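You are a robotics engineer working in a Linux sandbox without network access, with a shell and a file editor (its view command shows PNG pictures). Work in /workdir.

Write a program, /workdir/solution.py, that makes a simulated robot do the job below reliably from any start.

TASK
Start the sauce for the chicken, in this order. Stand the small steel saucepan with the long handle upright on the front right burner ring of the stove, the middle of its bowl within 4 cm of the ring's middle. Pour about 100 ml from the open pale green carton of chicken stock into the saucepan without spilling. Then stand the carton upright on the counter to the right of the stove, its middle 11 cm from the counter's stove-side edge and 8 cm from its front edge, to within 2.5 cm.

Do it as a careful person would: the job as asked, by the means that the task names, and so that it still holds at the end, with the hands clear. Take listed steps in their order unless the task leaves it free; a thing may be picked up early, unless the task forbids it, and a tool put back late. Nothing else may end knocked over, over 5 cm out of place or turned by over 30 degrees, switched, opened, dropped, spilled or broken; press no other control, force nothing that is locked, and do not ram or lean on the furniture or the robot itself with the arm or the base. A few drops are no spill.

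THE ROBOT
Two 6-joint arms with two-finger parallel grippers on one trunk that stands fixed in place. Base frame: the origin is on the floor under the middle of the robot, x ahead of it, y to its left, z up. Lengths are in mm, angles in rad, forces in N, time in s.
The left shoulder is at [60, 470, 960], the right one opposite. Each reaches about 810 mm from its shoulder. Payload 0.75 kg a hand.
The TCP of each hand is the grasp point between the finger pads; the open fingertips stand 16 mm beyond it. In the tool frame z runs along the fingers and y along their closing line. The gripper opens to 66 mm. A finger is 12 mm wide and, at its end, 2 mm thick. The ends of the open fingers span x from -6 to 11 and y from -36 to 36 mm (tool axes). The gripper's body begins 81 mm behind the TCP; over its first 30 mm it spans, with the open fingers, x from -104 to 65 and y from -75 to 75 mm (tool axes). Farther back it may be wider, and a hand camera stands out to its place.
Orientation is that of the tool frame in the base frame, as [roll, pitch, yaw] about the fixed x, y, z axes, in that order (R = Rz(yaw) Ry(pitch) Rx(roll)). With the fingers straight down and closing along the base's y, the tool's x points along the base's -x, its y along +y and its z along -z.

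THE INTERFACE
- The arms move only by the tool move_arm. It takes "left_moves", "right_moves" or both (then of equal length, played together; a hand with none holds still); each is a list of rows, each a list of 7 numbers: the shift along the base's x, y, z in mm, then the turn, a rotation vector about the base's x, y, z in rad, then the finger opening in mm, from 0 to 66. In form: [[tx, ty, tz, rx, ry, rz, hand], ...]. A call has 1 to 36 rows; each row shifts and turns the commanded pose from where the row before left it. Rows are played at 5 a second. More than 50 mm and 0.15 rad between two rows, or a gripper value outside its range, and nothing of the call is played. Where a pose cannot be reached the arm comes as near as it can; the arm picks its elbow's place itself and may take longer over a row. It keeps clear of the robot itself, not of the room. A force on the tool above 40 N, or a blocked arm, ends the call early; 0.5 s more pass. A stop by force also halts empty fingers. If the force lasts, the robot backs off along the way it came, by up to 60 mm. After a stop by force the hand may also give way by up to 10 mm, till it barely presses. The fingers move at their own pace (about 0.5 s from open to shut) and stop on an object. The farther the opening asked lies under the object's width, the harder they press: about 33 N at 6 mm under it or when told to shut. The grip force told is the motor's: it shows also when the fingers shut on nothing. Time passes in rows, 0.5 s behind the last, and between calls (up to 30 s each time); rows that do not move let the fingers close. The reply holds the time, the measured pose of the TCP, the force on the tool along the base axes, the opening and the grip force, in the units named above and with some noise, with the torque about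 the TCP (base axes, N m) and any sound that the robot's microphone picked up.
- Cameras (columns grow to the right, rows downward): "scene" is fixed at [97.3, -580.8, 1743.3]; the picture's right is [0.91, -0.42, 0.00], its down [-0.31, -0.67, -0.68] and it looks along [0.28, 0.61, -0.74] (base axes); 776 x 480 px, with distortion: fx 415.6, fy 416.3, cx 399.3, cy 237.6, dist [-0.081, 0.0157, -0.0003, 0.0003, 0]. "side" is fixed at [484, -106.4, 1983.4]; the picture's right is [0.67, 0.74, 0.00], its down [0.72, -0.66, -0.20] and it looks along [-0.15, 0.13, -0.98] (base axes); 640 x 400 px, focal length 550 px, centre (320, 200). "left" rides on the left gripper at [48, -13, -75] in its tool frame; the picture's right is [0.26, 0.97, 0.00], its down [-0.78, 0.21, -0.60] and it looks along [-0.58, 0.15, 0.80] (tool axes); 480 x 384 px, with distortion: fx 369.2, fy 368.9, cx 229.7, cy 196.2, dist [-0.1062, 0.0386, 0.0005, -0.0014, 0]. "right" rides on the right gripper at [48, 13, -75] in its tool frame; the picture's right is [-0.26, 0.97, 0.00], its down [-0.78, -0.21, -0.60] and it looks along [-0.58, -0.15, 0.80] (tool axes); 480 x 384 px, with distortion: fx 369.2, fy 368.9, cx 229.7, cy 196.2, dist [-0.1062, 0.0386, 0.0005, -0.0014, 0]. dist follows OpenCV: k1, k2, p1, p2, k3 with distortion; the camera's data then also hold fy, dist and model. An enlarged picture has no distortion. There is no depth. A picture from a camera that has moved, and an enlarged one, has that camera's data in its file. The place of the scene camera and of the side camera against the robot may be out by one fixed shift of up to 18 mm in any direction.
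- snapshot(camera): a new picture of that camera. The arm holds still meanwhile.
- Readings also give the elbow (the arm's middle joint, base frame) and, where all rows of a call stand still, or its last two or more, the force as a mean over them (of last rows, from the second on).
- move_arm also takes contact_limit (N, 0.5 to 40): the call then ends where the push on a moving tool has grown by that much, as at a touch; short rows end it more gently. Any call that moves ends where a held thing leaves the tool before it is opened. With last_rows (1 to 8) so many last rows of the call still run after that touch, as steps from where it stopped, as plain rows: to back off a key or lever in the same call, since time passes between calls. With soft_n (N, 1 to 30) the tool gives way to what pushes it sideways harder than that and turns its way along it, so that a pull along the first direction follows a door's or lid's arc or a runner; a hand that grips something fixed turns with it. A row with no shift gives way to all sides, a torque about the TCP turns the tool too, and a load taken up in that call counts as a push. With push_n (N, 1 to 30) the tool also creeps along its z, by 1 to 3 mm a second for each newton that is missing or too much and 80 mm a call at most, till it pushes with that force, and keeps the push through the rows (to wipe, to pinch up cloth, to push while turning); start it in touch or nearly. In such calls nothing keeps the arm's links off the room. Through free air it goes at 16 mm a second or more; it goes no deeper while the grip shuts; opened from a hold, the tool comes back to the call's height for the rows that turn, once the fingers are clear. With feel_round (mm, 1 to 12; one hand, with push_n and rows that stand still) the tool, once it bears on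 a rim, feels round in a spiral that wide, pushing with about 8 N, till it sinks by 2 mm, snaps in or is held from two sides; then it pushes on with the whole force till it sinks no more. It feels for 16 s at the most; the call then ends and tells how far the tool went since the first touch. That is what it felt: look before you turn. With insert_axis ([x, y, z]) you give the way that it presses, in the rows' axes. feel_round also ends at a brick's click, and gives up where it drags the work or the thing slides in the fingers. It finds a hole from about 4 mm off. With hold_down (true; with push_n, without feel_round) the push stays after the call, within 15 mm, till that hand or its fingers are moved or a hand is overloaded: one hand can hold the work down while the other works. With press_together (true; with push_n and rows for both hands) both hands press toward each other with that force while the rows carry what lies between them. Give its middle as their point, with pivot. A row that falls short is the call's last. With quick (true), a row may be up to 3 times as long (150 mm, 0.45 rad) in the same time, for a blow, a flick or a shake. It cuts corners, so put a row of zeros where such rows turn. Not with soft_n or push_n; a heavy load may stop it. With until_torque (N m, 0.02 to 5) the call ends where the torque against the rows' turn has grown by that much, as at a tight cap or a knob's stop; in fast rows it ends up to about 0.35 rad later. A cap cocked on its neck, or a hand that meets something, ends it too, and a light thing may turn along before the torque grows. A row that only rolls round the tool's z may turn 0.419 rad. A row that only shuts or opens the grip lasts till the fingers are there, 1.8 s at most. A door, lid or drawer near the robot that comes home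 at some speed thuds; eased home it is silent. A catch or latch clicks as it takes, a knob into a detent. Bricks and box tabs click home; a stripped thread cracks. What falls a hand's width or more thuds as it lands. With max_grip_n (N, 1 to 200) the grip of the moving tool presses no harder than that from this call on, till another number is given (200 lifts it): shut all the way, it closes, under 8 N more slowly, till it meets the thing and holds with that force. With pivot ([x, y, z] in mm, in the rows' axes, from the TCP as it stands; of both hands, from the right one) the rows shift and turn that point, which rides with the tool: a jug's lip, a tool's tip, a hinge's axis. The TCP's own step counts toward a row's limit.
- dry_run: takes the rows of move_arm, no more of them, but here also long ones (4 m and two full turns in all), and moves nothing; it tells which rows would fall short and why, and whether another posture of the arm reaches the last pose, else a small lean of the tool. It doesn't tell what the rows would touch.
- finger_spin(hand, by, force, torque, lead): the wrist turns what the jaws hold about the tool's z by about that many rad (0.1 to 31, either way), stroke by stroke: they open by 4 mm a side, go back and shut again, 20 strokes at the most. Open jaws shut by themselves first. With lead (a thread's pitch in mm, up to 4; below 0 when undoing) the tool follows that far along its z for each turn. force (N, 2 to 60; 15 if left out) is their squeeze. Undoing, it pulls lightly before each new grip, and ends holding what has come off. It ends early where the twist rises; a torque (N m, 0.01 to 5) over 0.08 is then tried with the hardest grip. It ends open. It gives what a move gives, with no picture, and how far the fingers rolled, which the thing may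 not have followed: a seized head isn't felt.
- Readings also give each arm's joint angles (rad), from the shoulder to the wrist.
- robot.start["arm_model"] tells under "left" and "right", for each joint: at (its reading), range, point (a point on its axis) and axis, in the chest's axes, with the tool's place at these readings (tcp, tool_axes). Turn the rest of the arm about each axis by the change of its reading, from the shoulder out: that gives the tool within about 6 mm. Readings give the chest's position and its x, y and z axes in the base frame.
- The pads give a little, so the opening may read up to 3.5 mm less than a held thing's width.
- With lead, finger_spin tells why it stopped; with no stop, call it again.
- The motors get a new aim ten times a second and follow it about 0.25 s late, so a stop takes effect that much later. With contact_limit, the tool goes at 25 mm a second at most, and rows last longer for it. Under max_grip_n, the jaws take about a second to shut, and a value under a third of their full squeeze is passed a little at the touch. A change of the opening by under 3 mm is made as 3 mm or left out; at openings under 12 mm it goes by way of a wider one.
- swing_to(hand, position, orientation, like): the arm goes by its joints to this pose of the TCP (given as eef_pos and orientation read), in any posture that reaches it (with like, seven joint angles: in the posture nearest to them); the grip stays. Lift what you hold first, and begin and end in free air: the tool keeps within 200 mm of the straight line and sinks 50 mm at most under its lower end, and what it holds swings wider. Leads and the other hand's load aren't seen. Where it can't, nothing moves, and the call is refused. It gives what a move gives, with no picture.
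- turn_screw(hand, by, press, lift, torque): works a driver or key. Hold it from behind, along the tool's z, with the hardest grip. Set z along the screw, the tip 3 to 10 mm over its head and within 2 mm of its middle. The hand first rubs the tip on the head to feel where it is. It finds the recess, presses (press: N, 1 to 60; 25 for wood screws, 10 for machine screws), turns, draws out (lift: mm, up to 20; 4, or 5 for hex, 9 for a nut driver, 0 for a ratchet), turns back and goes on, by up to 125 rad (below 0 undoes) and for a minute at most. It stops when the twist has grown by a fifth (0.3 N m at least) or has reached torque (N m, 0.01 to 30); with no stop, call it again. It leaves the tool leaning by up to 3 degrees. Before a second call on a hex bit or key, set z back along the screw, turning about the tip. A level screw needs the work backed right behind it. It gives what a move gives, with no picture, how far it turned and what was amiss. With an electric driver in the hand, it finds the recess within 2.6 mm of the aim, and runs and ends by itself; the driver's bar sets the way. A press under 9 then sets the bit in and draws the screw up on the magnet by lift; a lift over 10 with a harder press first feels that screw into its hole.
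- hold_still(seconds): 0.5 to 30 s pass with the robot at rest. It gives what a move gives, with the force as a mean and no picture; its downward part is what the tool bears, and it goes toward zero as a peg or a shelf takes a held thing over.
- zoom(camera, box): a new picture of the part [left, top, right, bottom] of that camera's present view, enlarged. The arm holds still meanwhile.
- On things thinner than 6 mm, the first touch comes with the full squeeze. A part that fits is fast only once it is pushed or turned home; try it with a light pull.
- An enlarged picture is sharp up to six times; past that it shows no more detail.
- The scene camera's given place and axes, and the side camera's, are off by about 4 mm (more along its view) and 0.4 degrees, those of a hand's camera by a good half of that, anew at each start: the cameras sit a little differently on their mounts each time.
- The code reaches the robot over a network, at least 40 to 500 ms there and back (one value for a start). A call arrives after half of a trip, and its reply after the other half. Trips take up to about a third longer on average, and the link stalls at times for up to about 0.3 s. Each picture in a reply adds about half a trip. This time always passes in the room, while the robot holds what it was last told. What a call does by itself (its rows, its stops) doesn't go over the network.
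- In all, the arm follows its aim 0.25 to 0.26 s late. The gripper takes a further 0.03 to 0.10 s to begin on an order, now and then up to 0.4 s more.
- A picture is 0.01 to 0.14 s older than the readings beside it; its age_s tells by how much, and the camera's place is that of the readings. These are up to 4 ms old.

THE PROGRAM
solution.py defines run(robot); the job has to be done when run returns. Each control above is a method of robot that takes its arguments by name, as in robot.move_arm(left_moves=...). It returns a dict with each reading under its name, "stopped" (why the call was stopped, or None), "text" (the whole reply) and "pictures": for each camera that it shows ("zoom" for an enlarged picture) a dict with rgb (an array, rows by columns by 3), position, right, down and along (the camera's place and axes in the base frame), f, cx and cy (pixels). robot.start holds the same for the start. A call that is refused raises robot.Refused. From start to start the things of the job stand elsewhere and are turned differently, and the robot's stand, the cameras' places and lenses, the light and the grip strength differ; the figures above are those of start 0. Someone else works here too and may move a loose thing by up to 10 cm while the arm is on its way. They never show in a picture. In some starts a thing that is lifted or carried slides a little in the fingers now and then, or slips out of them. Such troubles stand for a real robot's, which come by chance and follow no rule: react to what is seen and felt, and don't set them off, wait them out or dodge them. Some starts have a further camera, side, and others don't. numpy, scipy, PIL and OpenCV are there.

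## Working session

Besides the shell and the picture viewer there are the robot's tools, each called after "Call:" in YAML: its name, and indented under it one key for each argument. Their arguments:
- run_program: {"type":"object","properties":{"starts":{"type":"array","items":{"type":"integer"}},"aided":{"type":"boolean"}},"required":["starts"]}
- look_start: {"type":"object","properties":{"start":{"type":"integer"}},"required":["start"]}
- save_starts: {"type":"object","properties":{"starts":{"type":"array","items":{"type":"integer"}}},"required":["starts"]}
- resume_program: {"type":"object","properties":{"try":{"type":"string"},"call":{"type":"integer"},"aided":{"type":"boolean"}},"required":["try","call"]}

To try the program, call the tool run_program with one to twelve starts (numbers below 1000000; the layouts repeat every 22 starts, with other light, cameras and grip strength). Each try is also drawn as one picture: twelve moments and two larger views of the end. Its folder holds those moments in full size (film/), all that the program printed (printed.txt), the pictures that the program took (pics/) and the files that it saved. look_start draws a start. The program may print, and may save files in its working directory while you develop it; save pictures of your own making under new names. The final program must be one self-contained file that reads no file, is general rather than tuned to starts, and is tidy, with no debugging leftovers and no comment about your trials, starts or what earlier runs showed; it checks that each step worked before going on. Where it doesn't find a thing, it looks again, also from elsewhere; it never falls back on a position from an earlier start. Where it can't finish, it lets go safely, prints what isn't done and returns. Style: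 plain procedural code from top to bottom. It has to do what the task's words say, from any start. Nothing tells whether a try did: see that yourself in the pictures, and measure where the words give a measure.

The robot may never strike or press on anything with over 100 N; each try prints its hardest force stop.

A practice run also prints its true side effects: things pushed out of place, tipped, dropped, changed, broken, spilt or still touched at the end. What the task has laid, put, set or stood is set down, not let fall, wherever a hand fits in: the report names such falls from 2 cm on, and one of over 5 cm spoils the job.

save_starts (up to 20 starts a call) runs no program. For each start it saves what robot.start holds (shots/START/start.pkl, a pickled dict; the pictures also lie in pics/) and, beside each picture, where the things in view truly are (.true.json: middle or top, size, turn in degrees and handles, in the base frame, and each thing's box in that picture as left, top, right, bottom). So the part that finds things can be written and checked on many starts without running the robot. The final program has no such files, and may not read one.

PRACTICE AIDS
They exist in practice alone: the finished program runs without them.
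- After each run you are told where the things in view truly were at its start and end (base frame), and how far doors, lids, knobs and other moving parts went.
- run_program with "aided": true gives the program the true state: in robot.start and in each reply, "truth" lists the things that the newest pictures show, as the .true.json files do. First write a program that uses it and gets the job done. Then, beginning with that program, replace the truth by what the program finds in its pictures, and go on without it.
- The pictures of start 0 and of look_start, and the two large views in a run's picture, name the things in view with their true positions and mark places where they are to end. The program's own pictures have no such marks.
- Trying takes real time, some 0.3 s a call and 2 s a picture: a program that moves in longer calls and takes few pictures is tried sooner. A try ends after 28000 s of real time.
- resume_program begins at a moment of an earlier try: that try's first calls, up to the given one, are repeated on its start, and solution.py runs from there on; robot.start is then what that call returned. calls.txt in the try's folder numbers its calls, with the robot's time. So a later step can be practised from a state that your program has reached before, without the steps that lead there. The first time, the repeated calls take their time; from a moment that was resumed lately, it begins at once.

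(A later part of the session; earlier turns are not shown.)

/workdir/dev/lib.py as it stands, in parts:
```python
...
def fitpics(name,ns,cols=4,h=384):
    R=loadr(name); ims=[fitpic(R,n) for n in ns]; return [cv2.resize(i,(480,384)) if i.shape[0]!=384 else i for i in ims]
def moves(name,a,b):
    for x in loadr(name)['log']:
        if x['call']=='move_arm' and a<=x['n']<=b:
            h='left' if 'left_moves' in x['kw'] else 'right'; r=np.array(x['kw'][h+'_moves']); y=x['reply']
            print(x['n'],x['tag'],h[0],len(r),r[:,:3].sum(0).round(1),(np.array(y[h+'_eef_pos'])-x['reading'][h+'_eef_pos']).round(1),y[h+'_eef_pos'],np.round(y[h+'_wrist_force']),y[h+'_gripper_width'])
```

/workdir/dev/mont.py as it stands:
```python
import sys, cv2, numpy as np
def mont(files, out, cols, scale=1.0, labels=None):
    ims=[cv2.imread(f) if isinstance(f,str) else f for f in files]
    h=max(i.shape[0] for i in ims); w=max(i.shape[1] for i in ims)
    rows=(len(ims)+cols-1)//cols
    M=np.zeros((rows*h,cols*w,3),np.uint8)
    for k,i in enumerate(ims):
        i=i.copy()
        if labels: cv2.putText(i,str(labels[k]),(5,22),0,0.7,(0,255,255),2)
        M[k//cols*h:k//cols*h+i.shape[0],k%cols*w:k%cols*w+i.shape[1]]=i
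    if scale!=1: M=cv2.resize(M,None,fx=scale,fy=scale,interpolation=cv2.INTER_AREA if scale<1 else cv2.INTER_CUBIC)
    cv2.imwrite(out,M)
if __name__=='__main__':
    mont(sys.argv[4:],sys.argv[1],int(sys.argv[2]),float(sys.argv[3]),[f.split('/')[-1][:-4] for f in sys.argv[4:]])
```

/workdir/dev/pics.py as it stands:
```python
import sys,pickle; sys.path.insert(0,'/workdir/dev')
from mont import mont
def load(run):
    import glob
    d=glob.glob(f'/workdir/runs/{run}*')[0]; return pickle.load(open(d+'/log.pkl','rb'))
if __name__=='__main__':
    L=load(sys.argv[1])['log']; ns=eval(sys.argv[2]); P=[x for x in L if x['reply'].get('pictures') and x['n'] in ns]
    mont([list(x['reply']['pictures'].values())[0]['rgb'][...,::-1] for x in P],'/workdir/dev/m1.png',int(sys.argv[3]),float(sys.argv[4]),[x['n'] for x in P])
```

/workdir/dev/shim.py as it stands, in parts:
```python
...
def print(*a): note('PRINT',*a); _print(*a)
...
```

```bash
cd /workdir && ls runs | tail -12; cat runs/017_start59/notes.txt | cut -c1-200 | head -120
```

```text
015_start3
015_start8
015_start9
016_start9
017_start44
017_start45
017_start50
017_start52
017_start54
017_start58
017_start59
017_start64
0    calibrate_right_camera right finger at [0.2 1.1 1.9] -0.0 [-0.2 -0.   0.2] sh 0.75
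5    fit_stove scene ring err [ -9.5 -10.4   1.2] 0.0 [ 0.1  0.4 -0.1] sh 0.81 mark 2.69
8    take_bearings right ring err [ -4.3   5.8 -10.1] 0.0 [ 5.1  1.5 -2.5] sh 0.73
13    take_bearings right ring err [-1.1  5.   8.8] 0.0 [ 3.5  4.5 -2. ] sh 0.82
15 STOVE [ 557.3 -144.6] [ 560. -150.]
17    fit_pan scene pan err [-4.5  3.1  4.8] -0.1 [-0.  0. -0.] sh 0.76 mark 1.29
17 FOUND pan [-11.4 133.9] 85 true [-11.3 132.3]
19    fit_carton scene carton err [-0.2  9.8 -3.8] -1.5 [ 0. -0.  0.] sh 0.82 mark 1.38
19 FOUND carton [ -46.7 -227.8] 88 true [ -48. -231.]
19 TAKE pan left cost 0.5 [-0.7 -0.2 -0.7] [125.    0.  177.6] [-0.7 -0.2 -0.7] to yaw 110
25    line_up left pan err [-2.9 11.4 -5.2] -2.4 [-0.3 -0.4  0.4] sh 0.69
30    line_up left pan err [-3.8  9.3 -5.6] -2.6 [ 0.  -0.6  0.5] sh 0.49
30 PRINT Trouble: the pan is not where it was.
34    fit_pan scene pan err [-4.4  3.2  4.7] -0.1 [-0.  0. -0.] sh 0.75 mark 1.27
34 FOUND pan [-11.4 133.9] 85 true [-11.3 132.3]
36    fit_carton scene carton err [-0.2  9.8 -3.8] -1.5 [ 0. -0.  0.] sh 0.82 mark 1.39
36 FOUND carton [ -46.7 -227.8] 88 true [ -48. -231.]
36 TAKE pan left cost 0.5 [-0.7 -0.2 -0.7] [125.    0.  177.6] [-0.7 -0.2 -0.7] to yaw 110
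43    line_up left pan err [-2.7 11.6 -5.7] -2.5 [-0.  -0.4  0.4] sh 0.66
48    line_up left pan err [-4.   8.8 -7.1] -2.7 [ 0.3 -0.6  0.5] sh 0.54
48 PRINT Trouble: the pan is not where it was.
52    fit_pan scene pan err [-4.4  3.2  4.8] -0.1 [-0.  0. -0.] sh 0.74 mark 1.27
52 FOUND pan [-11.4 133.9] 85 true [-11.3 132.3]
54    fit_carton scene carton err [-0.2  9.8 -3.8] -1.5 [ 0. -0.  0.] sh 0.83 mark 1.39
54 FOUND carton [ -46.7 -227.8] 88 true [ -48. -231.]
54 TAKE pan left cost 0.5 [-0.7 -0.2 -0.7] [125.    0.  177.6] [-0.7 -0.2 -0.7] to yaw 110
61    line_up left pan err [-2.7 11.6 -5.3] -2.5 [ 0.2 -0.5  0.4] sh 0.69
66    line_up left pan err [-3.8  9.8 -5.8] -2.6 [ 0.5 -0.8  0.5] sh 0.57
70   held [125.    0.7  67.1] 11.7 bias [-1.   2.9]
73 STOP stopped in row 5 (left hand): the force on the tool passed its limit at 40 N (the readings are from after the stop); the commanded pose is now the measured one
73 PRINT Trouble: the pan met something on its way.
77   down from [-4.2 73.3  7.2] to [-3.6 71.6  2. ] tilt 1.2
83    fit_pan scene pan err [-4.4  4.5  3.8] 0.5 [-0.  0. -0.] sh 0.69 mark 1.17
84    fit_pan scene pan err [-5.1  3.7  4.5] 0.4 [-0.  0. -0.] sh 0.74 mark 1.23
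84 FOUND pan [-2.7 73.5] 99 true [-1.9 72. ]
86    fit_carton scene carton err [-0.2  9.8 -3.8] -1.5 [ 0. -0.  0.] sh 0.81 mark 1.37
86 FOUND carton [ -46.7 -227.8] 88 true [ -48. -231.]
86 TAKE pan left cost 0.1 [-0.7  0.  -0.7] [125.    0.  177.6] [-0.7  0.  -0.7] to yaw 110
93    line_up left pan err [-2.8 11.7 -7.4] -1.5 [0.1 0.2 0.3] sh 0.77
98    line_up left pan err [-4.8  9.2 -7.9] -1.7 [0.5 0.  0.4] sh 0.64
104   held [123.9  -0.7  65.8] 12.0 bias [-1.3  2.3]
117   down from [-1.5  0.6 20.6] to [-1.5  0.1  2.7] tilt 0.5
124    fit_pan scene pan err [-5.3  4.8  5.1] 0.2 [-0.1  0.  -0. ] sh 0.65 mark 1.15
125    fit_pan scene pan err [-5.1  5.2  4.7] 0.4 [-0.  0. -0.] sh 0.64 mark 1.15
126    fit_pan scene pan err [-7.2  3.   6.9] 0.1 [-0.1  0.1  0. ] sh 0.70 mark 1.22
126 FOUND pan [-3.3  2. ] 110 true [-1.3  0.1]
128    fit_carton scene carton err [-0.2  9.8 -3.7] -1.6 [ 0. -0.  0.] sh 0.82 mark 1.38
128 FOUND carton [ -46.7 -227.8] 88 true [ -48. -231.]
128 TAKE carton right cost 3.6 [ 0.2  0.  -1. ] [-40.  30. 217.] [ 0.2  0.  -1. ] to yaw -15
135    line_up right carton err [-0.2  0.2 -3.4] 1.4 [ 4.3 -0.1 -0.4] sh 1.00
138    line_up right carton err [ 0.4 -0.6 -1.5] 1.4 [ 4.5  0.2 -0.4] sh 0.98
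142   held [  9.7   0.9 134.4] 56.6 bias [ 1.7 -9.2]
166   down from [-101.6 -263.2   28. ] to [ -98.5 -262.     5.5] tilt 2.5
173    fit_pan scene pan err [-5.4  4.6  5.2] 0.2 [-0.1  0.  -0. ] sh 0.67 mark 1.18
174    fit_pan scene pan err [-5.6  4.8  5.1] 0.2 [-0.  0.  0.] sh 0.72 mark 1.23
174 FOUND pan [-2.4  2.7] 110 true [-1.3  0.1]
176    fit_carton scene carton err [-0.9  8.7 -2.5] 0.0 [-0. -0.  0.] sh 0.73 mark 1.25
176 FOUND carton [-108.8 -249.5] 162 true [-110. -252.]
178 TAKE carton right cost 2.0 [ 1.   0.  -0.3] [-40. -30. 217.] [ 0.6  0.  -0.8] to yaw -18
185    line_up right carton err [3.3 1.4 5.6] 2.0 [ 5.1  1.4 -0.2] sh 0.89
190    line_up right carton err [3.1 2.2 6.2] 2.3 [ 5.3  1.3 -0.3] sh 0.88
198   held [-13.8  -0.8 103.4] 56.6 bias [ 4.6 -5.7]
204    pour left rim err [-5.6  5.7 -3. ] 0.2 [-2.1  0.3  0.1] sh 0.89
205    watch_pan left rim err [-5.6  5.6 -2.7] 0.2 [-2.2  0.3  0.1] sh 0.89
212    t322 tilt 44.28 cap 783 cov 0.00 lvl 8.0 0.40 rim 0.93 prev 0 lip [-22.2 -34.8 201.6]
281    t417 tilt 90.29 cap 288 cov 0.23 lvl 7.6 0.26 rim 0.92 prev 0 lip [-17.3 -20.8 158.6]
283    t440 tilt 89.91 cap 296 cov 0.21 lvl 7.6 0.37 rim 0.93 prev 0 lip [-17.5 -20.5 163.3]
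286    t444 tilt 90.57 cap 282 cov 0.46 lvl 7.8 0.35 rim 0.94 prev 7 lip [-17.5 -19.9 161.5]
288    t466 tilt 90.48 cap 284 cov 0.75 lvl 7.6 0.38 rim 0.93 prev 7 lip [-17.2 -21.1 162.9]
291    t470 tilt 91.50 cap 263 cov 0.98 lvl 7.6 0.43 rim 0.94 prev 25 lip [-17.5 -21.9 161.9]
293    t494 tilt 91.67 cap 260 cov 1.00 lvl 8.4 0.35 rim 0.96 prev 25 lip [-18.3 -21.8 161.7]
296    t498 tilt 92.87 cap 235 cov 0.98 lvl 5.4 0.22 rim 0.95 prev 74 lip [-18.4 -21.8 160. ]
299    t502 tilt 93.74 cap 218 cov 0.99 lvl 10.4 0.15 rim 0.94 prev 92 lip [-17.8 -21.2 162.2]
302    t515 tilt 94.01 cap 212 cov 1.00 lvl 10.8 0.43 rim 0.95 prev 98 lip [-17.1 -20.  162.6]
318 AUDIT level 12.0 0.27 est 98 fill 309.679673231269
341   down from [ -80.5 -309.8   27.5] to [ -79.4 -312.8   -2.8] tilt 1.9
351    fit_pan scene pan err [-5.6  4.3  5.6] 0.2 [-0.1  0.  -0. ] sh 0.75 mark 1.27
351 FOUND pan [-2.2  2.5] 110 true [-1.3  0.1]
353    fit_carton scene carton err [-0.6  9.2 -3.9] 0.3 [ 0.  0. -0.] sh 0.87 mark 1.45
353 FOUND carton [ -93.8 -328. ] 160 true [ -95. -331.]
353 TAKE carton right cost 0.7 [ 0.6  0.  -0.8] [-40.  30. 217.] [ 0.6  0.  -0.8] to yaw 0
360    line_up right carton err [5.9 0.9 4.9] 2.2 [ 5.   0.6 -0.3] sh 0.90
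365    line_up right carton err [1.8 2.4 4.2] 2.4 [ 5.4  0.1 -0.4] sh 0.90
369   held [  9.4   0.1 141.1] 56.5 bias [ 3.3 -5.9]
387   down from [ -81.5 -310.    25.7] to [ -78.5 -310.5   -3. ] tilt 1.7
394    fit_pan scene pan err [-5.9  4.3  5.8] 0.2 [-0.1  0.   0. ] sh 0.73 mark 1.23
394 FOUND pan [-2.4  2.6] 110 true [-1.3  0.1]
396    fit_carton scene carton err [-0.1  9.5 -5.7] 1.3 [-0.  0. -0.] sh 0.52 mark 1.02
397    fit_carton scene carton err [-0.   9.7 -5.7] 1.2 [ 0. -0.  0.] sh 0.55 mark 1.05
398    fit_carton scene carton err [ 80.1 -45.4  -0.1] 17.2 [ 0. -0. -0.] sh 0.42 mark 0.83
399    fit_carton scene carton err [-81.   76.2   0.3] -15.7 [-0.  0. -0.] sh 0.43 mark 0.52
400    fit_carton scene carton err [-107.6   24.     0.3] 82.9 [-0.  0.  0.] sh 0.45 mark 0.54
400 FOUND carton [ -77.9 -311. ] -1 true [ -79. -314.]
400 PRINT Done: about 98 ml are in the pan.
```

```bash
cd /workdir && cat runs/017_start64/notes.txt | cut -c1-200 | head -150
```

```text
0    calibrate_right_camera right finger at [ 0.3  1.1 -0.4] -0.0 [-0.1  0.   0.2] sh 0.85
4    fit_stove scene ring err [-2.5 -2.3  1.7] -0.0 [-0.3  0.1  0.3] sh 0.76 mark 2.53
7    take_bearings right ring err [ 1.  -5.   3.7] -0.0 [-2.1 -2.3  0.2] sh 0.94
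11    take_bearings right ring err [-4.9  1.7  0.4] -0.0 [-2.9 -1.6  0.8] sh 0.86
14 STOVE [508.1  98.4] [510. 100.]
16    fit_pan scene pan err [0.2 3.8 4.9] 0.4 [ 0. -0.  0.] sh 0.74 mark 1.26
16 FOUND pan [-92.2 134.9] 89 true [-94.5 132. ]
18    fit_carton scene carton err [-0.7 -2.  -1.2] 0.6 [-0. -0.  0.] sh 0.79 mark 1.32
18 FOUND carton [ -46.9 -230.2] 91 true [ -48. -231.]
18 TAKE pan left cost 0.1 [-0.7  0.  -0.7] [125.    0.  177.6] [-0.7  0.  -0.7] to yaw 110
25    line_up left pan err [-0.5 45.9 -5.2] -1.2 [ 4.4  1.7 -0.4] sh 0.58
25 PRINT Trouble: the pan is not where it was.
29    fit_pan scene pan err [-0.7  6.2  6.1] 0.2 [0.1 0.  0. ] sh 0.85 mark 1.41
29 FOUND pan [-70.9  58.1] 89 true [-72.5  54. ]
31    fit_carton scene carton err [-0.7 -2.  -1.2] 0.6 [-0. -0.  0.] sh 0.79 mark 1.31
31 FOUND carton [ -46.9 -230.2] 91 true [ -48. -231.]
31 TAKE pan left cost 0.1 [-0.7  0.  -0.7] [125.    0.  177.6] [-0.7  0.  -0.7] to yaw 110
35    line_up left pan err [ -2.5  -6.3 -18.6] -0.7 [-0.6  0.4  0.2] sh 0.72
38    line_up left pan err [  1.6  -4.8 -15.8] -0.3 [-0.5  0.4 -0. ] sh 0.71
43   held [125.2  -0.8  60.7] 7.6 bias [ 2.  -7.3]
62   down from [ 1.2 -0.6 34.1] to [ 2.4 -1.7 -0.8] tilt 1.8
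69    fit_pan scene pan err [-3.9  6.3  5.4] -0.3 [ 0.1  0.  -0. ] sh 0.70 mark 1.25
69 FOUND pan [ 1.5 -8.8] 110 true [  2.7 -12.9]
71    fit_carton scene carton err [-0.7 -2.  -1.2] 0.6 [-0. -0.  0.] sh 0.80 mark 1.32
71 FOUND carton [ -46.9 -230.2] 91 true [ -48. -231.]
71 TAKE carton right cost 4.1 [ 0.4  0.  -0.9] [-40.  30. 217.] [ 0.4  0.  -0.9] to yaw 15
78    line_up right carton err [1.6 1.8 1.7] -1.8 [-1.3 -1.6  0.4] sh 0.91
83    line_up right carton err [-1.8  1.6  3.3] -2.4 [-1.  -1.6  0.5] sh 0.98
88    line_up right carton err [-2.   1.3  3.1] -2.4 [-0.9 -1.5  0.5] sh 1.00
91   held [  8.8   1.6 140.5] 56.5 bias [-1.2  2.2]
108   down from [-100.2 -263.2   27.8] to [ -99.  -261.    26.8] tilt 2.0
115    fit_pan scene pan err [-3.8  6.4  5.6] -0.3 [ 0.1  0.  -0. ] sh 0.70 mark 1.25
115 FOUND pan [ 1.6 -8.8] 110 true [  2.7 -12.9]
117    fit_carton scene carton err [-0.5 -2.8 -2.1] -1.1 [-0. -0. -0.] sh 0.72 mark 1.24
117 FOUND carton [ -99.6 -263.1] 15 true [-101. -264.]
119 TAKE carton right cost 1.8 [ 1.   0.  -0.3] [-40. -30. 217.] [ 0.6  0.  -0.8] to yaw 6
123    line_up right carton err [-2.8  2.3  1.7] -1.8 [-2.6 -0.6  0.1] sh 0.81
125    line_up right carton err [-3.5  2.8  1. ] -1.9 [-3.1 -0.8  0.1] sh 0.94
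130    line_up right carton err [-3.6  2.9  1.2] -1.9 [-3.2 -0.9  0.1] sh 0.96
139   held [-13.4  -1.7  98.4] 56.7 bias [-3.1  3.6]
145    pour left rim err [ 1.8 12.4 12.8] -0.3 [ 3.  -0.1 -0.2] sh 0.87
146    watch_pan left rim err [ 2.  12.5 12.8] -0.3 [ 3.  -0.1 -0.2] sh 0.92
153    t258 tilt 44.18 cap 783 cov 0.00 lvl 7.4 0.64 rim 0.94 prev 0 lip [-22.1 -42.2 201.8]
219    t361 tilt 88.81 cap 323 cov 0.22 lvl 7.2 0.53 rim 0.88 prev 0 lip [-23.2 -28.1 162.9]
221    t385 tilt 88.81 cap 323 cov 0.22 lvl 7.2 0.51 rim 0.87 prev 0 lip [-24.2 -27.1 162.9]
224    t389 tilt 89.28 cap 311 cov 0.62 lvl 7.2 0.51 rim 0.87 prev 7 lip [-23.9 -27.2 161.4]
226    t413 tilt 89.66 cap 302 cov 1.00 lvl 5.4 0.76 rim 0.88 prev 7 lip [-23.  -27.5 159. ]
229    t417 tilt 90.95 cap 275 cov 0.99 lvl 7.2 0.31 rim 0.88 prev 55 lip [-22.9 -27.7 158.7]
232    t422 tilt 92.09 cap 251 cov 1.00 lvl 9.6 0.27 rim 0.87 prev 79 lip [-23.1 -27.4 159.7]
235    t436 tilt 92.88 cap 235 cov 1.00 lvl 11.6 0.21 rim 0.88 prev 95 lip [-23.1 -27.2 161.8]
238    t451 tilt 93.45 cap 224 cov 1.00 lvl 12.8 0.21 rim 0.86 prev 106 lip [-23.3 -27.3 161.1]
254 AUDIT level 13.0 0.25 est 106 fill 330.0364696256922
277   down from [ -80.3 -310.2   26.9] to [ -77.1 -309.5   16.3] tilt 1.9
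287    fit_pan scene pan err [-4.2  6.7  6. ] -0.4 [ 0.1  0.  -0. ] sh 0.83 mark 1.41
287 FOUND pan [ 1.3 -8.8] 110 true [  2.7 -12.9]
289    fit_carton scene carton err [ 0.1 -2.6 -1.6] 0.4 [-0. -0.  0.] sh 0.76 mark 1.27
289 FOUND carton [ -81.  -307.3] 1 true [ -83. -308.]
289 PRINT Done: about 106 ml are in the pan.
```

```bash
cd /workdir && export OMP_NUM_THREADS=1 && cat > dev/t30.py <<'E'
exec(open('/workdir/dev/lib.py').read())
print('59'); moves('017_start59',66,80)
print('64'); moves('017_start64',88,112)
print('64b'); moves('017_start64',254,282)
print('59b'); moves('017_start59',318,346)
E
python3 dev/t30.py
```

```text
59
67 move l 4 [ -0.2  -1.4 -25.9] [  1.3  -0.6 -23.1] [563.2, 118.6, 1019.0] [ 6. -1.  7.] 65.9
68 move l 4 [ -1.6  -2.2 -28.7] [ -0.7  -2.3 -28.9] [562.5, 116.3, 990.1] [-2.  1.  4.] 65.9
69 move l 1 [-0.9 -0.3 -6.3] [-1.1 -0.3 -8.1] [561.4, 116.0, 982.0] [ 7. -2.  6.] 65.9
70 set_grip l 3 [0. 0. 0.] [-0.5  0.1 -2.9] [560.9, 116.1, 979.1] [4. 0. 4.] 11.7
71 move l 4 [-8.3 -7.5 27. ] [-5.8 -7.   0.9] [555.1, 109.1, 980.0] [ 27. -10.  -0.] 11.7
72 move l 5 [-13.3 -34.   26.1] [-14.8 -36.5  11.2] [540.3, 72.6, 991.2] [ 25. -14.  -7.] 11.7
73 move l 5 [ -9.2 -32.4  14.9] [ -3.8 -19.7  -0.2] [536.5, 52.9, 991.0] [-3.  1. -2.] 11.7
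74 move l 1 [ 0.  0. -4.] [-0.6 -0.4 -1.8] [535.9, 52.5, 989.2] [ 7. -4.  3.] 11.7
75 move l 1 [ 0.  0. -4.] [ 0.2 -0.5 -0.8] [536.1, 52.0, 988.4] [ 6. -3.  4.] 11.7
76 move l 1 [ 0.  0. -4.] [ 0.2 -0.4 -1.1] [536.3, 51.6, 987.3] [ 5. -2.  5.] 11.7
77 move l 1 [ 0.  0. -4.] [ 0.1  0.7 -3.6] [536.4, 52.3, 983.7] [ 4. -3.  4.] 11.5
78 set_grip l 3 [0. 0. 0.] [ 0.5 -0.4  0.5] [536.9, 51.9, 984.2] [-0. -1.  2.] 65.9
79 move l 4 [-0.3  0.2 35.7] [-0.7  0.  15.9] [536.2, 51.9, 1000.1] [-8.  5. -8.] 65.9
80 move l 4 [ 0.2  0.4 46.6] [ 4.3 -0.7 40.2] [540.5, 51.2, 1040.3] [-3.  2. -8.] 65.9
64
89 move r 4 [ -0.5   1.7 -27.8] [ -1.    0.7 -23.5] [460.3, -122.0, 1077.2] [23. 14.  9.] 66.0
90 move r 4 [  0.1   2.3 -25.1] [ -1.    0.9 -25.3] [459.3, -121.1, 1051.9] [22. 13.  7.] 66.0
91 set_grip r 3 [0. 0. 0.] [-0.5  0.3  0.6] [458.8, -120.8, 1052.5] [20. 12.  6.] 56.5
92 move r 4 [-1.8 -1.  27. ] [-2.2 -1.1 33. ] [456.6, -121.9, 1085.5] [12.  7.  5.] 56.7
93 move r 4 [-4.7 -3.8 -6. ] [-3.4 -1.7 -4.1] [453.2, -123.6, 1081.4] [19. 13. 10.] 56.7
94 move r 4 [-6.5 -6.2 -1.9] [-6.4 -7.7 -0.1] [446.8, -131.3, 1081.3] [20. 10. 11.] 56.5
95 move r 4 [-5.3 -2.9 -1.8] [-4.7 -3.8  0.3] [442.1, -135.1, 1081.6] [16. 10. 10.] 56.5
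96 move r 4 [-5.9 -3.7 -2.1] [-4.3 -5.6  0.2] [437.8, -140.7, 1081.8] [18. 10. 11.] 56.5
97 move r 4 [-7.1 -2.9 -2.3] [-7.3 -3.7 -0.5] [430.5, -144.4, 1081.3] [17. 10. 12.] 56.5
98 move r 4 [-5.4 -4.2 -1.8] [-5.1 -2.9 -0.6] [425.4, -147.3, 1080.7] [13.  8. 10.] 56.5
99 move r 4 [-6.  -6.4 -1.2] [-4.8 -7.1  0.2] [420.6, -154.4, 1080.9] [11.  4.  8.] 56.5
100 move r 3 [-5.7 -3.3 -1.4] [-5.9 -4.9 -0.6] [414.7, -159.3, 1080.3] [ 4. -1.  3.] 56.5
101 move r 1 [ 0.  0. -4.] [-1.2  0.   0.1] [413.5, -159.3, 1080.4] [14.  8. 16.] 56.5
102 move r 1 [ 0.  0. -4.] [ 0.3  0.1 -0.2] [413.8, -159.2, 1080.2] [13.  7. 18.] 56.5
103 move r 1 [ 0.  0. -4.] [ 0.1 -0.4 -0.3] [413.9, -159.6, 1079.9] [14.  8. 20.] 56.5
104 move r 1 [ 0.  0. -4.] [ 0.2 -0.3 -0.1] [414.1, -159.9, 1079.8] [12.  6. 22.] 56.5
105 move r 1 [ 0.  0. -4.] [ 0.1 -0.3 -0.1] [414.2, -160.2, 1079.7] [12.  7. 25.] 56.5
106 move r 1 [ 0.  0. -4.] [ 0.   0.1 -0.1] [414.2, -160.1, 1079.6] [ 9.  7. 28.] 56.5
107 move r 1 [ 0.  0. -4.] [ 0.  -0.1 -0.1] [414.2, -160.2, 1079.5] [11.  6. 31.] 56.5
108 move r 2 [ 0.   0.  14.9] [-1.6 -0.2  0. ] [412.6, -160.4, 1079.5] [-3. -8.  4.] 56.5
109 set_grip r 3 [0. 0. 0.] [-4.7  3.1 -8.8] [407.9, -157.3, 1070.7] [-0. -3.  2.] 66.0
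110 move r 4 [ 2.4 -1.6 35.9] [-0.3  0.5 28.2] [407.6, -156.8, 1098.9] [-10.  -9.  -9.] 66.0
111 move r 5 [ 5.  -3.6 43.6] [ 4.5 -3.9 46. ] [412.1, -160.7, 1144.9] [-12. -12. -11.] 66.0
112 move r 14 [-246.1 -309.3  -18.7] [-239.7 -308.   -12.9] [172.4, -468.7, 1132.0] [6. 2. 7.] 66.0
64b
255 move r 4 [-17.8 -14.5  -6.5] [-15.2 -14.5  -4.8] [466.0, -64.2, 1039.1] [11. 18. -4.] 56.5
256 move r 4 [-25.  -20.1  -1.7] [-25.2 -20.4   1.4] [440.8, -84.6, 1040.5] [10. 15. -4.] 56.5
257 move r 4 [-18.4 -19.7  -3.1] [-18.5 -20.2   0.4] [422.3, -104.8, 1040.9] [10. 16. -5.] 56.5
258 move r 4 [-13.2 -19.6  -3.5] [-13.4 -19.5  -1.5] [408.9, -124.3, 1039.4] [ 9. 14. -5.] 56.5
259 move r 4 [ -7.  -20.2  -2. ] [ -8.6 -18.3   0.2] [400.3, -142.6, 1039.6] [ 7. 15. -5.] 56.5
260 move r 4 [  0.2 -21.9  -2.2] [ -0.6 -22.8  -1.5] [399.7, -165.4, 1038.1] [ 6. 15. -5.] 56.5
261 move r 4 [  4.  -19.2  -0.7] [  3.7 -19.3   0.1] [403.4, -184.7, 1038.2] [ 6. 16. -4.] 56.5
262 move r 4 [  6.5 -20.   -0.8] [  6.8 -20.5   0.2] [410.2, -205.2, 1038.4] [ 6. 15. -5.] 56.5
263 move r 1 [ 1.4 -4.5 -1. ] [ 1.3 -4.8 -1.1] [411.5, -210.0, 1037.3] [ 7. 15. -6.] 56.5
264 move r 1 [ 0.  0. -4.] [-0.1 -0.4 -0.5] [411.4, -210.4, 1036.8] [ 5. 11. -2.] 56.5
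265 move r 1 [ 0.  0. -4.] [-0.4 -0.7 -1.4] [411.0, -211.1, 1035.4] [ 4.  8. -1.] 56.5
266 move r 1 [ 0.  0. -4.] [0. 0. 0.] [411.0, -211.1, 1035.4] [2. 5. 1.] 56.5
267 move r 1 [ 0.  0. -4.] [-0.2 -0.4 -0.5] [410.8, -211.5, 1034.9] [0. 2. 4.] 56.5
268 move r 1 [ 0.  0. -4.] [-0.2 -0.6 -3.2] [410.6, -212.1, 1031.7] [2. 1. 5.] 56.5
269 move r 1 [ 0.  0. -4.] [ 0.4  0.1 -4.3] [411.0, -212.0, 1027.4] [1. 0. 4.] 56.5
270 move r 1 [ 0.  0. -4.] [ 0.   0.1 -0.4] [411.0, -211.9, 1027.0] [1. 1. 9.] 56.5
271 move r 1 [ 0.  0. -4.] [ 0.3  0.5 -0.4] [411.3, -211.4, 1026.6] [ 1.  1. 11.] 56.5
272 move r 1 [ 0.  0. -4.] [ 0.2  0.4 -0.3] [411.5, -211.0, 1026.3] [-1.  1. 14.] 56.5
273 move r 1 [ 0.  0. -4.] [ 0.1  0.1 -0.2] [411.6, -210.9, 1026.1] [-2.  1. 16.] 56.5
274 move r 1 [ 0.  0. -4.] [ 0.3  0.1 -0.2] [411.9, -210.8, 1025.9] [-3. -0. 19.] 56.5
275 move r 1 [ 0.  0. -4.] [ 0.4  0.5 -0.3] [412.3, -210.3, 1025.6] [-5. -2. 22.] 56.5
276 move r 1 [ 0.  0. -4.] [ 0.1 -0.1 -0.2] [412.4, -210.4, 1025.4] [-2. -2. 25.] 56.5
277 move r 4 [ 0.   0.  29.5] [-1.   0.   0.8] [411.4, -210.4, 1026.2] [ 0.  2. -3.] 56.5
278 set_grip r 3 [0. 0. 0.] [-0.2  0.  -2. ] [411.2, -210.4, 1024.2] [ 3.  9. -0.] 66.0
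279 move r 4 [ 0.1  0.  37.1] [-0.1 -1.6 27.1] [411.1, -212.0, 1051.3] [-0.  2. -9.] 66.0
280 move r 5 [ 0.2  1.6 47.1] [ 1.3  3.7 46.3] [412.4, -208.3, 1097.6] [  3.  -0. -10.] 66.0
281 move r 3 [-1.  -2.1 28.6] [-0.4 -0.9 28.4] [412.0, -209.2, 1126.0] [ 2.  2. -8.] 66.0
282 move l 20 [-326.   255.4   15.4] [-323.9  254.    25.7] [168.1, 468.6, 1136.5] [ 5. -2.  8.] 66.0
59b
319 move r 4 [ -2.8 -17.5  -7.8] [ -1.9 -16.5  -8.5] [493.2, -288.8, 1041.7] [10. 14. -4.] 56.5
320 move r 4 [ -4.2 -24.1   0.7] [ -3.8 -24.    2.2] [489.4, -312.8, 1043.9] [11. 13. -4.] 56.5
321 move r 4 [ -3.7 -23.2  -1.5] [ -5.8 -23.9   1.1] [483.6, -336.7, 1045.0] [10. 12. -5.] 56.5
322 move r 4 [ -1.2 -22.5  -2.6] [ -0.3 -21.7  -2.4] [483.3, -358.4, 1042.6] [12. 11. -4.] 56.5
323 move r 4 [ -4.2 -23.9  -0.2] [ -3.3 -25.4   0.8] [480.0, -383.8, 1043.4] [11. 10. -4.] 56.5
324 move r 4 [ -4.2 -21.6  -1. ] [ -4.1 -21.2  -0.4] [475.9, -405.0, 1043.0] [13. 10. -4.] 56.5
325 move r 4 [ -3.4 -23.6  -0.6] [ -3.5 -23.8  -0.8] [472.4, -428.8, 1042.2] [13.  9. -5.] 56.5
326 move r 4 [ -3.2 -22.9   0.2] [ -2.1 -22.3   1.1] [470.3, -451.1, 1043.3] [13.  8. -4.] 56.5
327 move r 1 [-1.9 -6.4 -0.9] [-2.3 -6.2 -0.4] [468.0, -457.3, 1042.9] [13.  8. -4.] 56.5
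328 move r 1 [ 0.  0. -4.] [ 0.2 -0.4  0.8] [468.2, -457.7, 1043.7] [7. 5. 1.] 56.5
329 move r 1 [ 0.  0. -4.] [-1.7 -0.5 -2.1] [466.5, -458.2, 1041.6] [5. 2. 2.] 56.5
330 move r 1 [ 0.  0. -4.] [-1.2 -0.3 -1.2] [465.3, -458.5, 1040.4] [1. 0. 6.] 56.5
331 move r 1 [ 0.  0. -4.] [ 0.4 -0.3 -2.6] [465.7, -458.8, 1037.8] [1. 0. 5.] 56.5
332 move r 1 [ 0.  0. -4.] [ 0.4  0.2 -3.6] [466.1, -458.6, 1034.2] [0. 0. 6.] 56.5
333 move r 1 [ 0.  0. -4.] [-0.7 -0.7 -3.9] [465.4, -459.3, 1030.3] [ 2. -2.  7.] 56.5
334 move r 1 [ 0.  0. -4.] [-0.4 -0.4 -4.1] [465.0, -459.7, 1026.2] [ 1. -2.  7.] 56.5
335 move r 1 [ 0.  0. -4.] [ 0.5  0.9 -3.5] [465.5, -458.8, 1022.7] [ 0. -0.  6.] 56.5
336 move r 1 [ 0.  0. -4.] [-0.6 -0.7 -3.7] [464.9, -459.5, 1019.0] [ 1. -0.  6.] 56.5
337 move r 1 [ 0.  0. -4.] [-0.1 -0.4 -3.9] [464.8, -459.9, 1015.1] [-0. -1.  6.] 56.5
338 move r 1 [ 0.  0. -4.] [ 1.   1.  -0.8] [465.8, -458.9, 1014.3] [ 0.  1. 11.] 56.5
339 move r 1 [ 0.  0. -4.] [ 0.5 -0.4 -0.5] [466.3, -459.3, 1013.8] [ 3. -1. 11.] 56.5
340 move r 1 [ 0.  0. -4.] [ 1.5  0.3 -0.9] [467.8, -459.0, 1012.9] [ 5. -1. 14.] 56.5
341 move r 2 [ 0.   0.  10.8] [-2.2 -0.5 -0.8] [465.6, -459.5, 1012.1] [ 4.  0. -3.] 56.5
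342 set_grip r 3 [0. 0. 0.] [-0.7  0.  -1.9] [464.9, -459.5, 1010.2] [ 3.  2. -1.] 65.9
343 move r 4 [ 0.3  0.  37.1] [ 1.1  0.2 25.7] [466.0, -459.3, 1035.9] [  1.   3. -11.] 65.9
344 move r 5 [-0.6 -0.2 48.4] [ 1.4  0.3 47.9] [467.4, -459.0, 1083.8] [  2.   1. -10.] 65.9
345 move r 3 [-1.8 -0.5 28.3] [-1.4 -1.3 29. ] [466.0, -460.3, 1112.8] [ 2.  1. -8.] 65.9
346 move l 20 [-376.9  488.6   21.3] [-375.9  487.9   43.5] [167.0, 469.3, 1148.4] [ 5. -2.  9.] 65.9
```

```bash
cd /workdir && export OMP_NUM_THREADS=1 && cat > dev/t31.py <<'E'
exec(open('/workdir/dev/lib.py').read())
ims=fitpics('017_start64',[145,153,219,238])+fitpics('017_start59',[204,212,281,302])
mont(ims,4) if False else cv2.imwrite('/workdir/dev/m1.png',np.vstack([np.hstack([cv2.resize(i,(480,384)) for i in ims[k:k+4]]) for k in (0,4)]))
E
python3 dev/t31.py; ls runs/017_start64 runs/017_start64/film; cat dev/mont.py
```

```text
runs/017_start64:
calls.txt
film
film.png
log.pkl
notes.txt
pics
printed.txt
solution.py

runs/017_start64/film:
00_0s.png
01_29s.png
02_60s.png
03_79s.png
04_101s.png
05_146s.png
06_185s.png
07_236s.png
08_293s.png
09_343s.png
10_436s.png
11_534s.png
import sys, cv2, numpy as np
def mont(files, out, cols, scale=1.0, labels=None):
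    ims=[cv2.imread(f) if isinstance(f,str) else f for f in files]
    h=max(i.shape[0] for i in ims); w=max(i.shape[1] for i in ims)
    rows=(len(ims)+cols-1)//cols
    M=np.zeros((rows*h,cols*w,3),np.uint8)
    for k,i in enumerate(ims):
        i=i.copy()
        if labels: cv2.putText(i,str(labels[k]),(5,22),0,0.7,(0,255,255),2)
        M[k//cols*h:k//cols*h+i.shape[0],k%cols*w:k%cols*w+i.shape[1]]=i
    if scale!=1: M=cv2.resize(M,None,fx=scale,fy=scale,interpolation=cv2.INTER_AREA if scale<1 else cv2.INTER_CUBIC)
    cv2.imwrite(out,M)
if __name__=='__main__':
    mont(sys.argv[4:],sys.argv[1],int(sys.argv[2]),float(sys.argv[3]),[f.split('/')[-1][:-4] for f in sys.argv[4:]])
```

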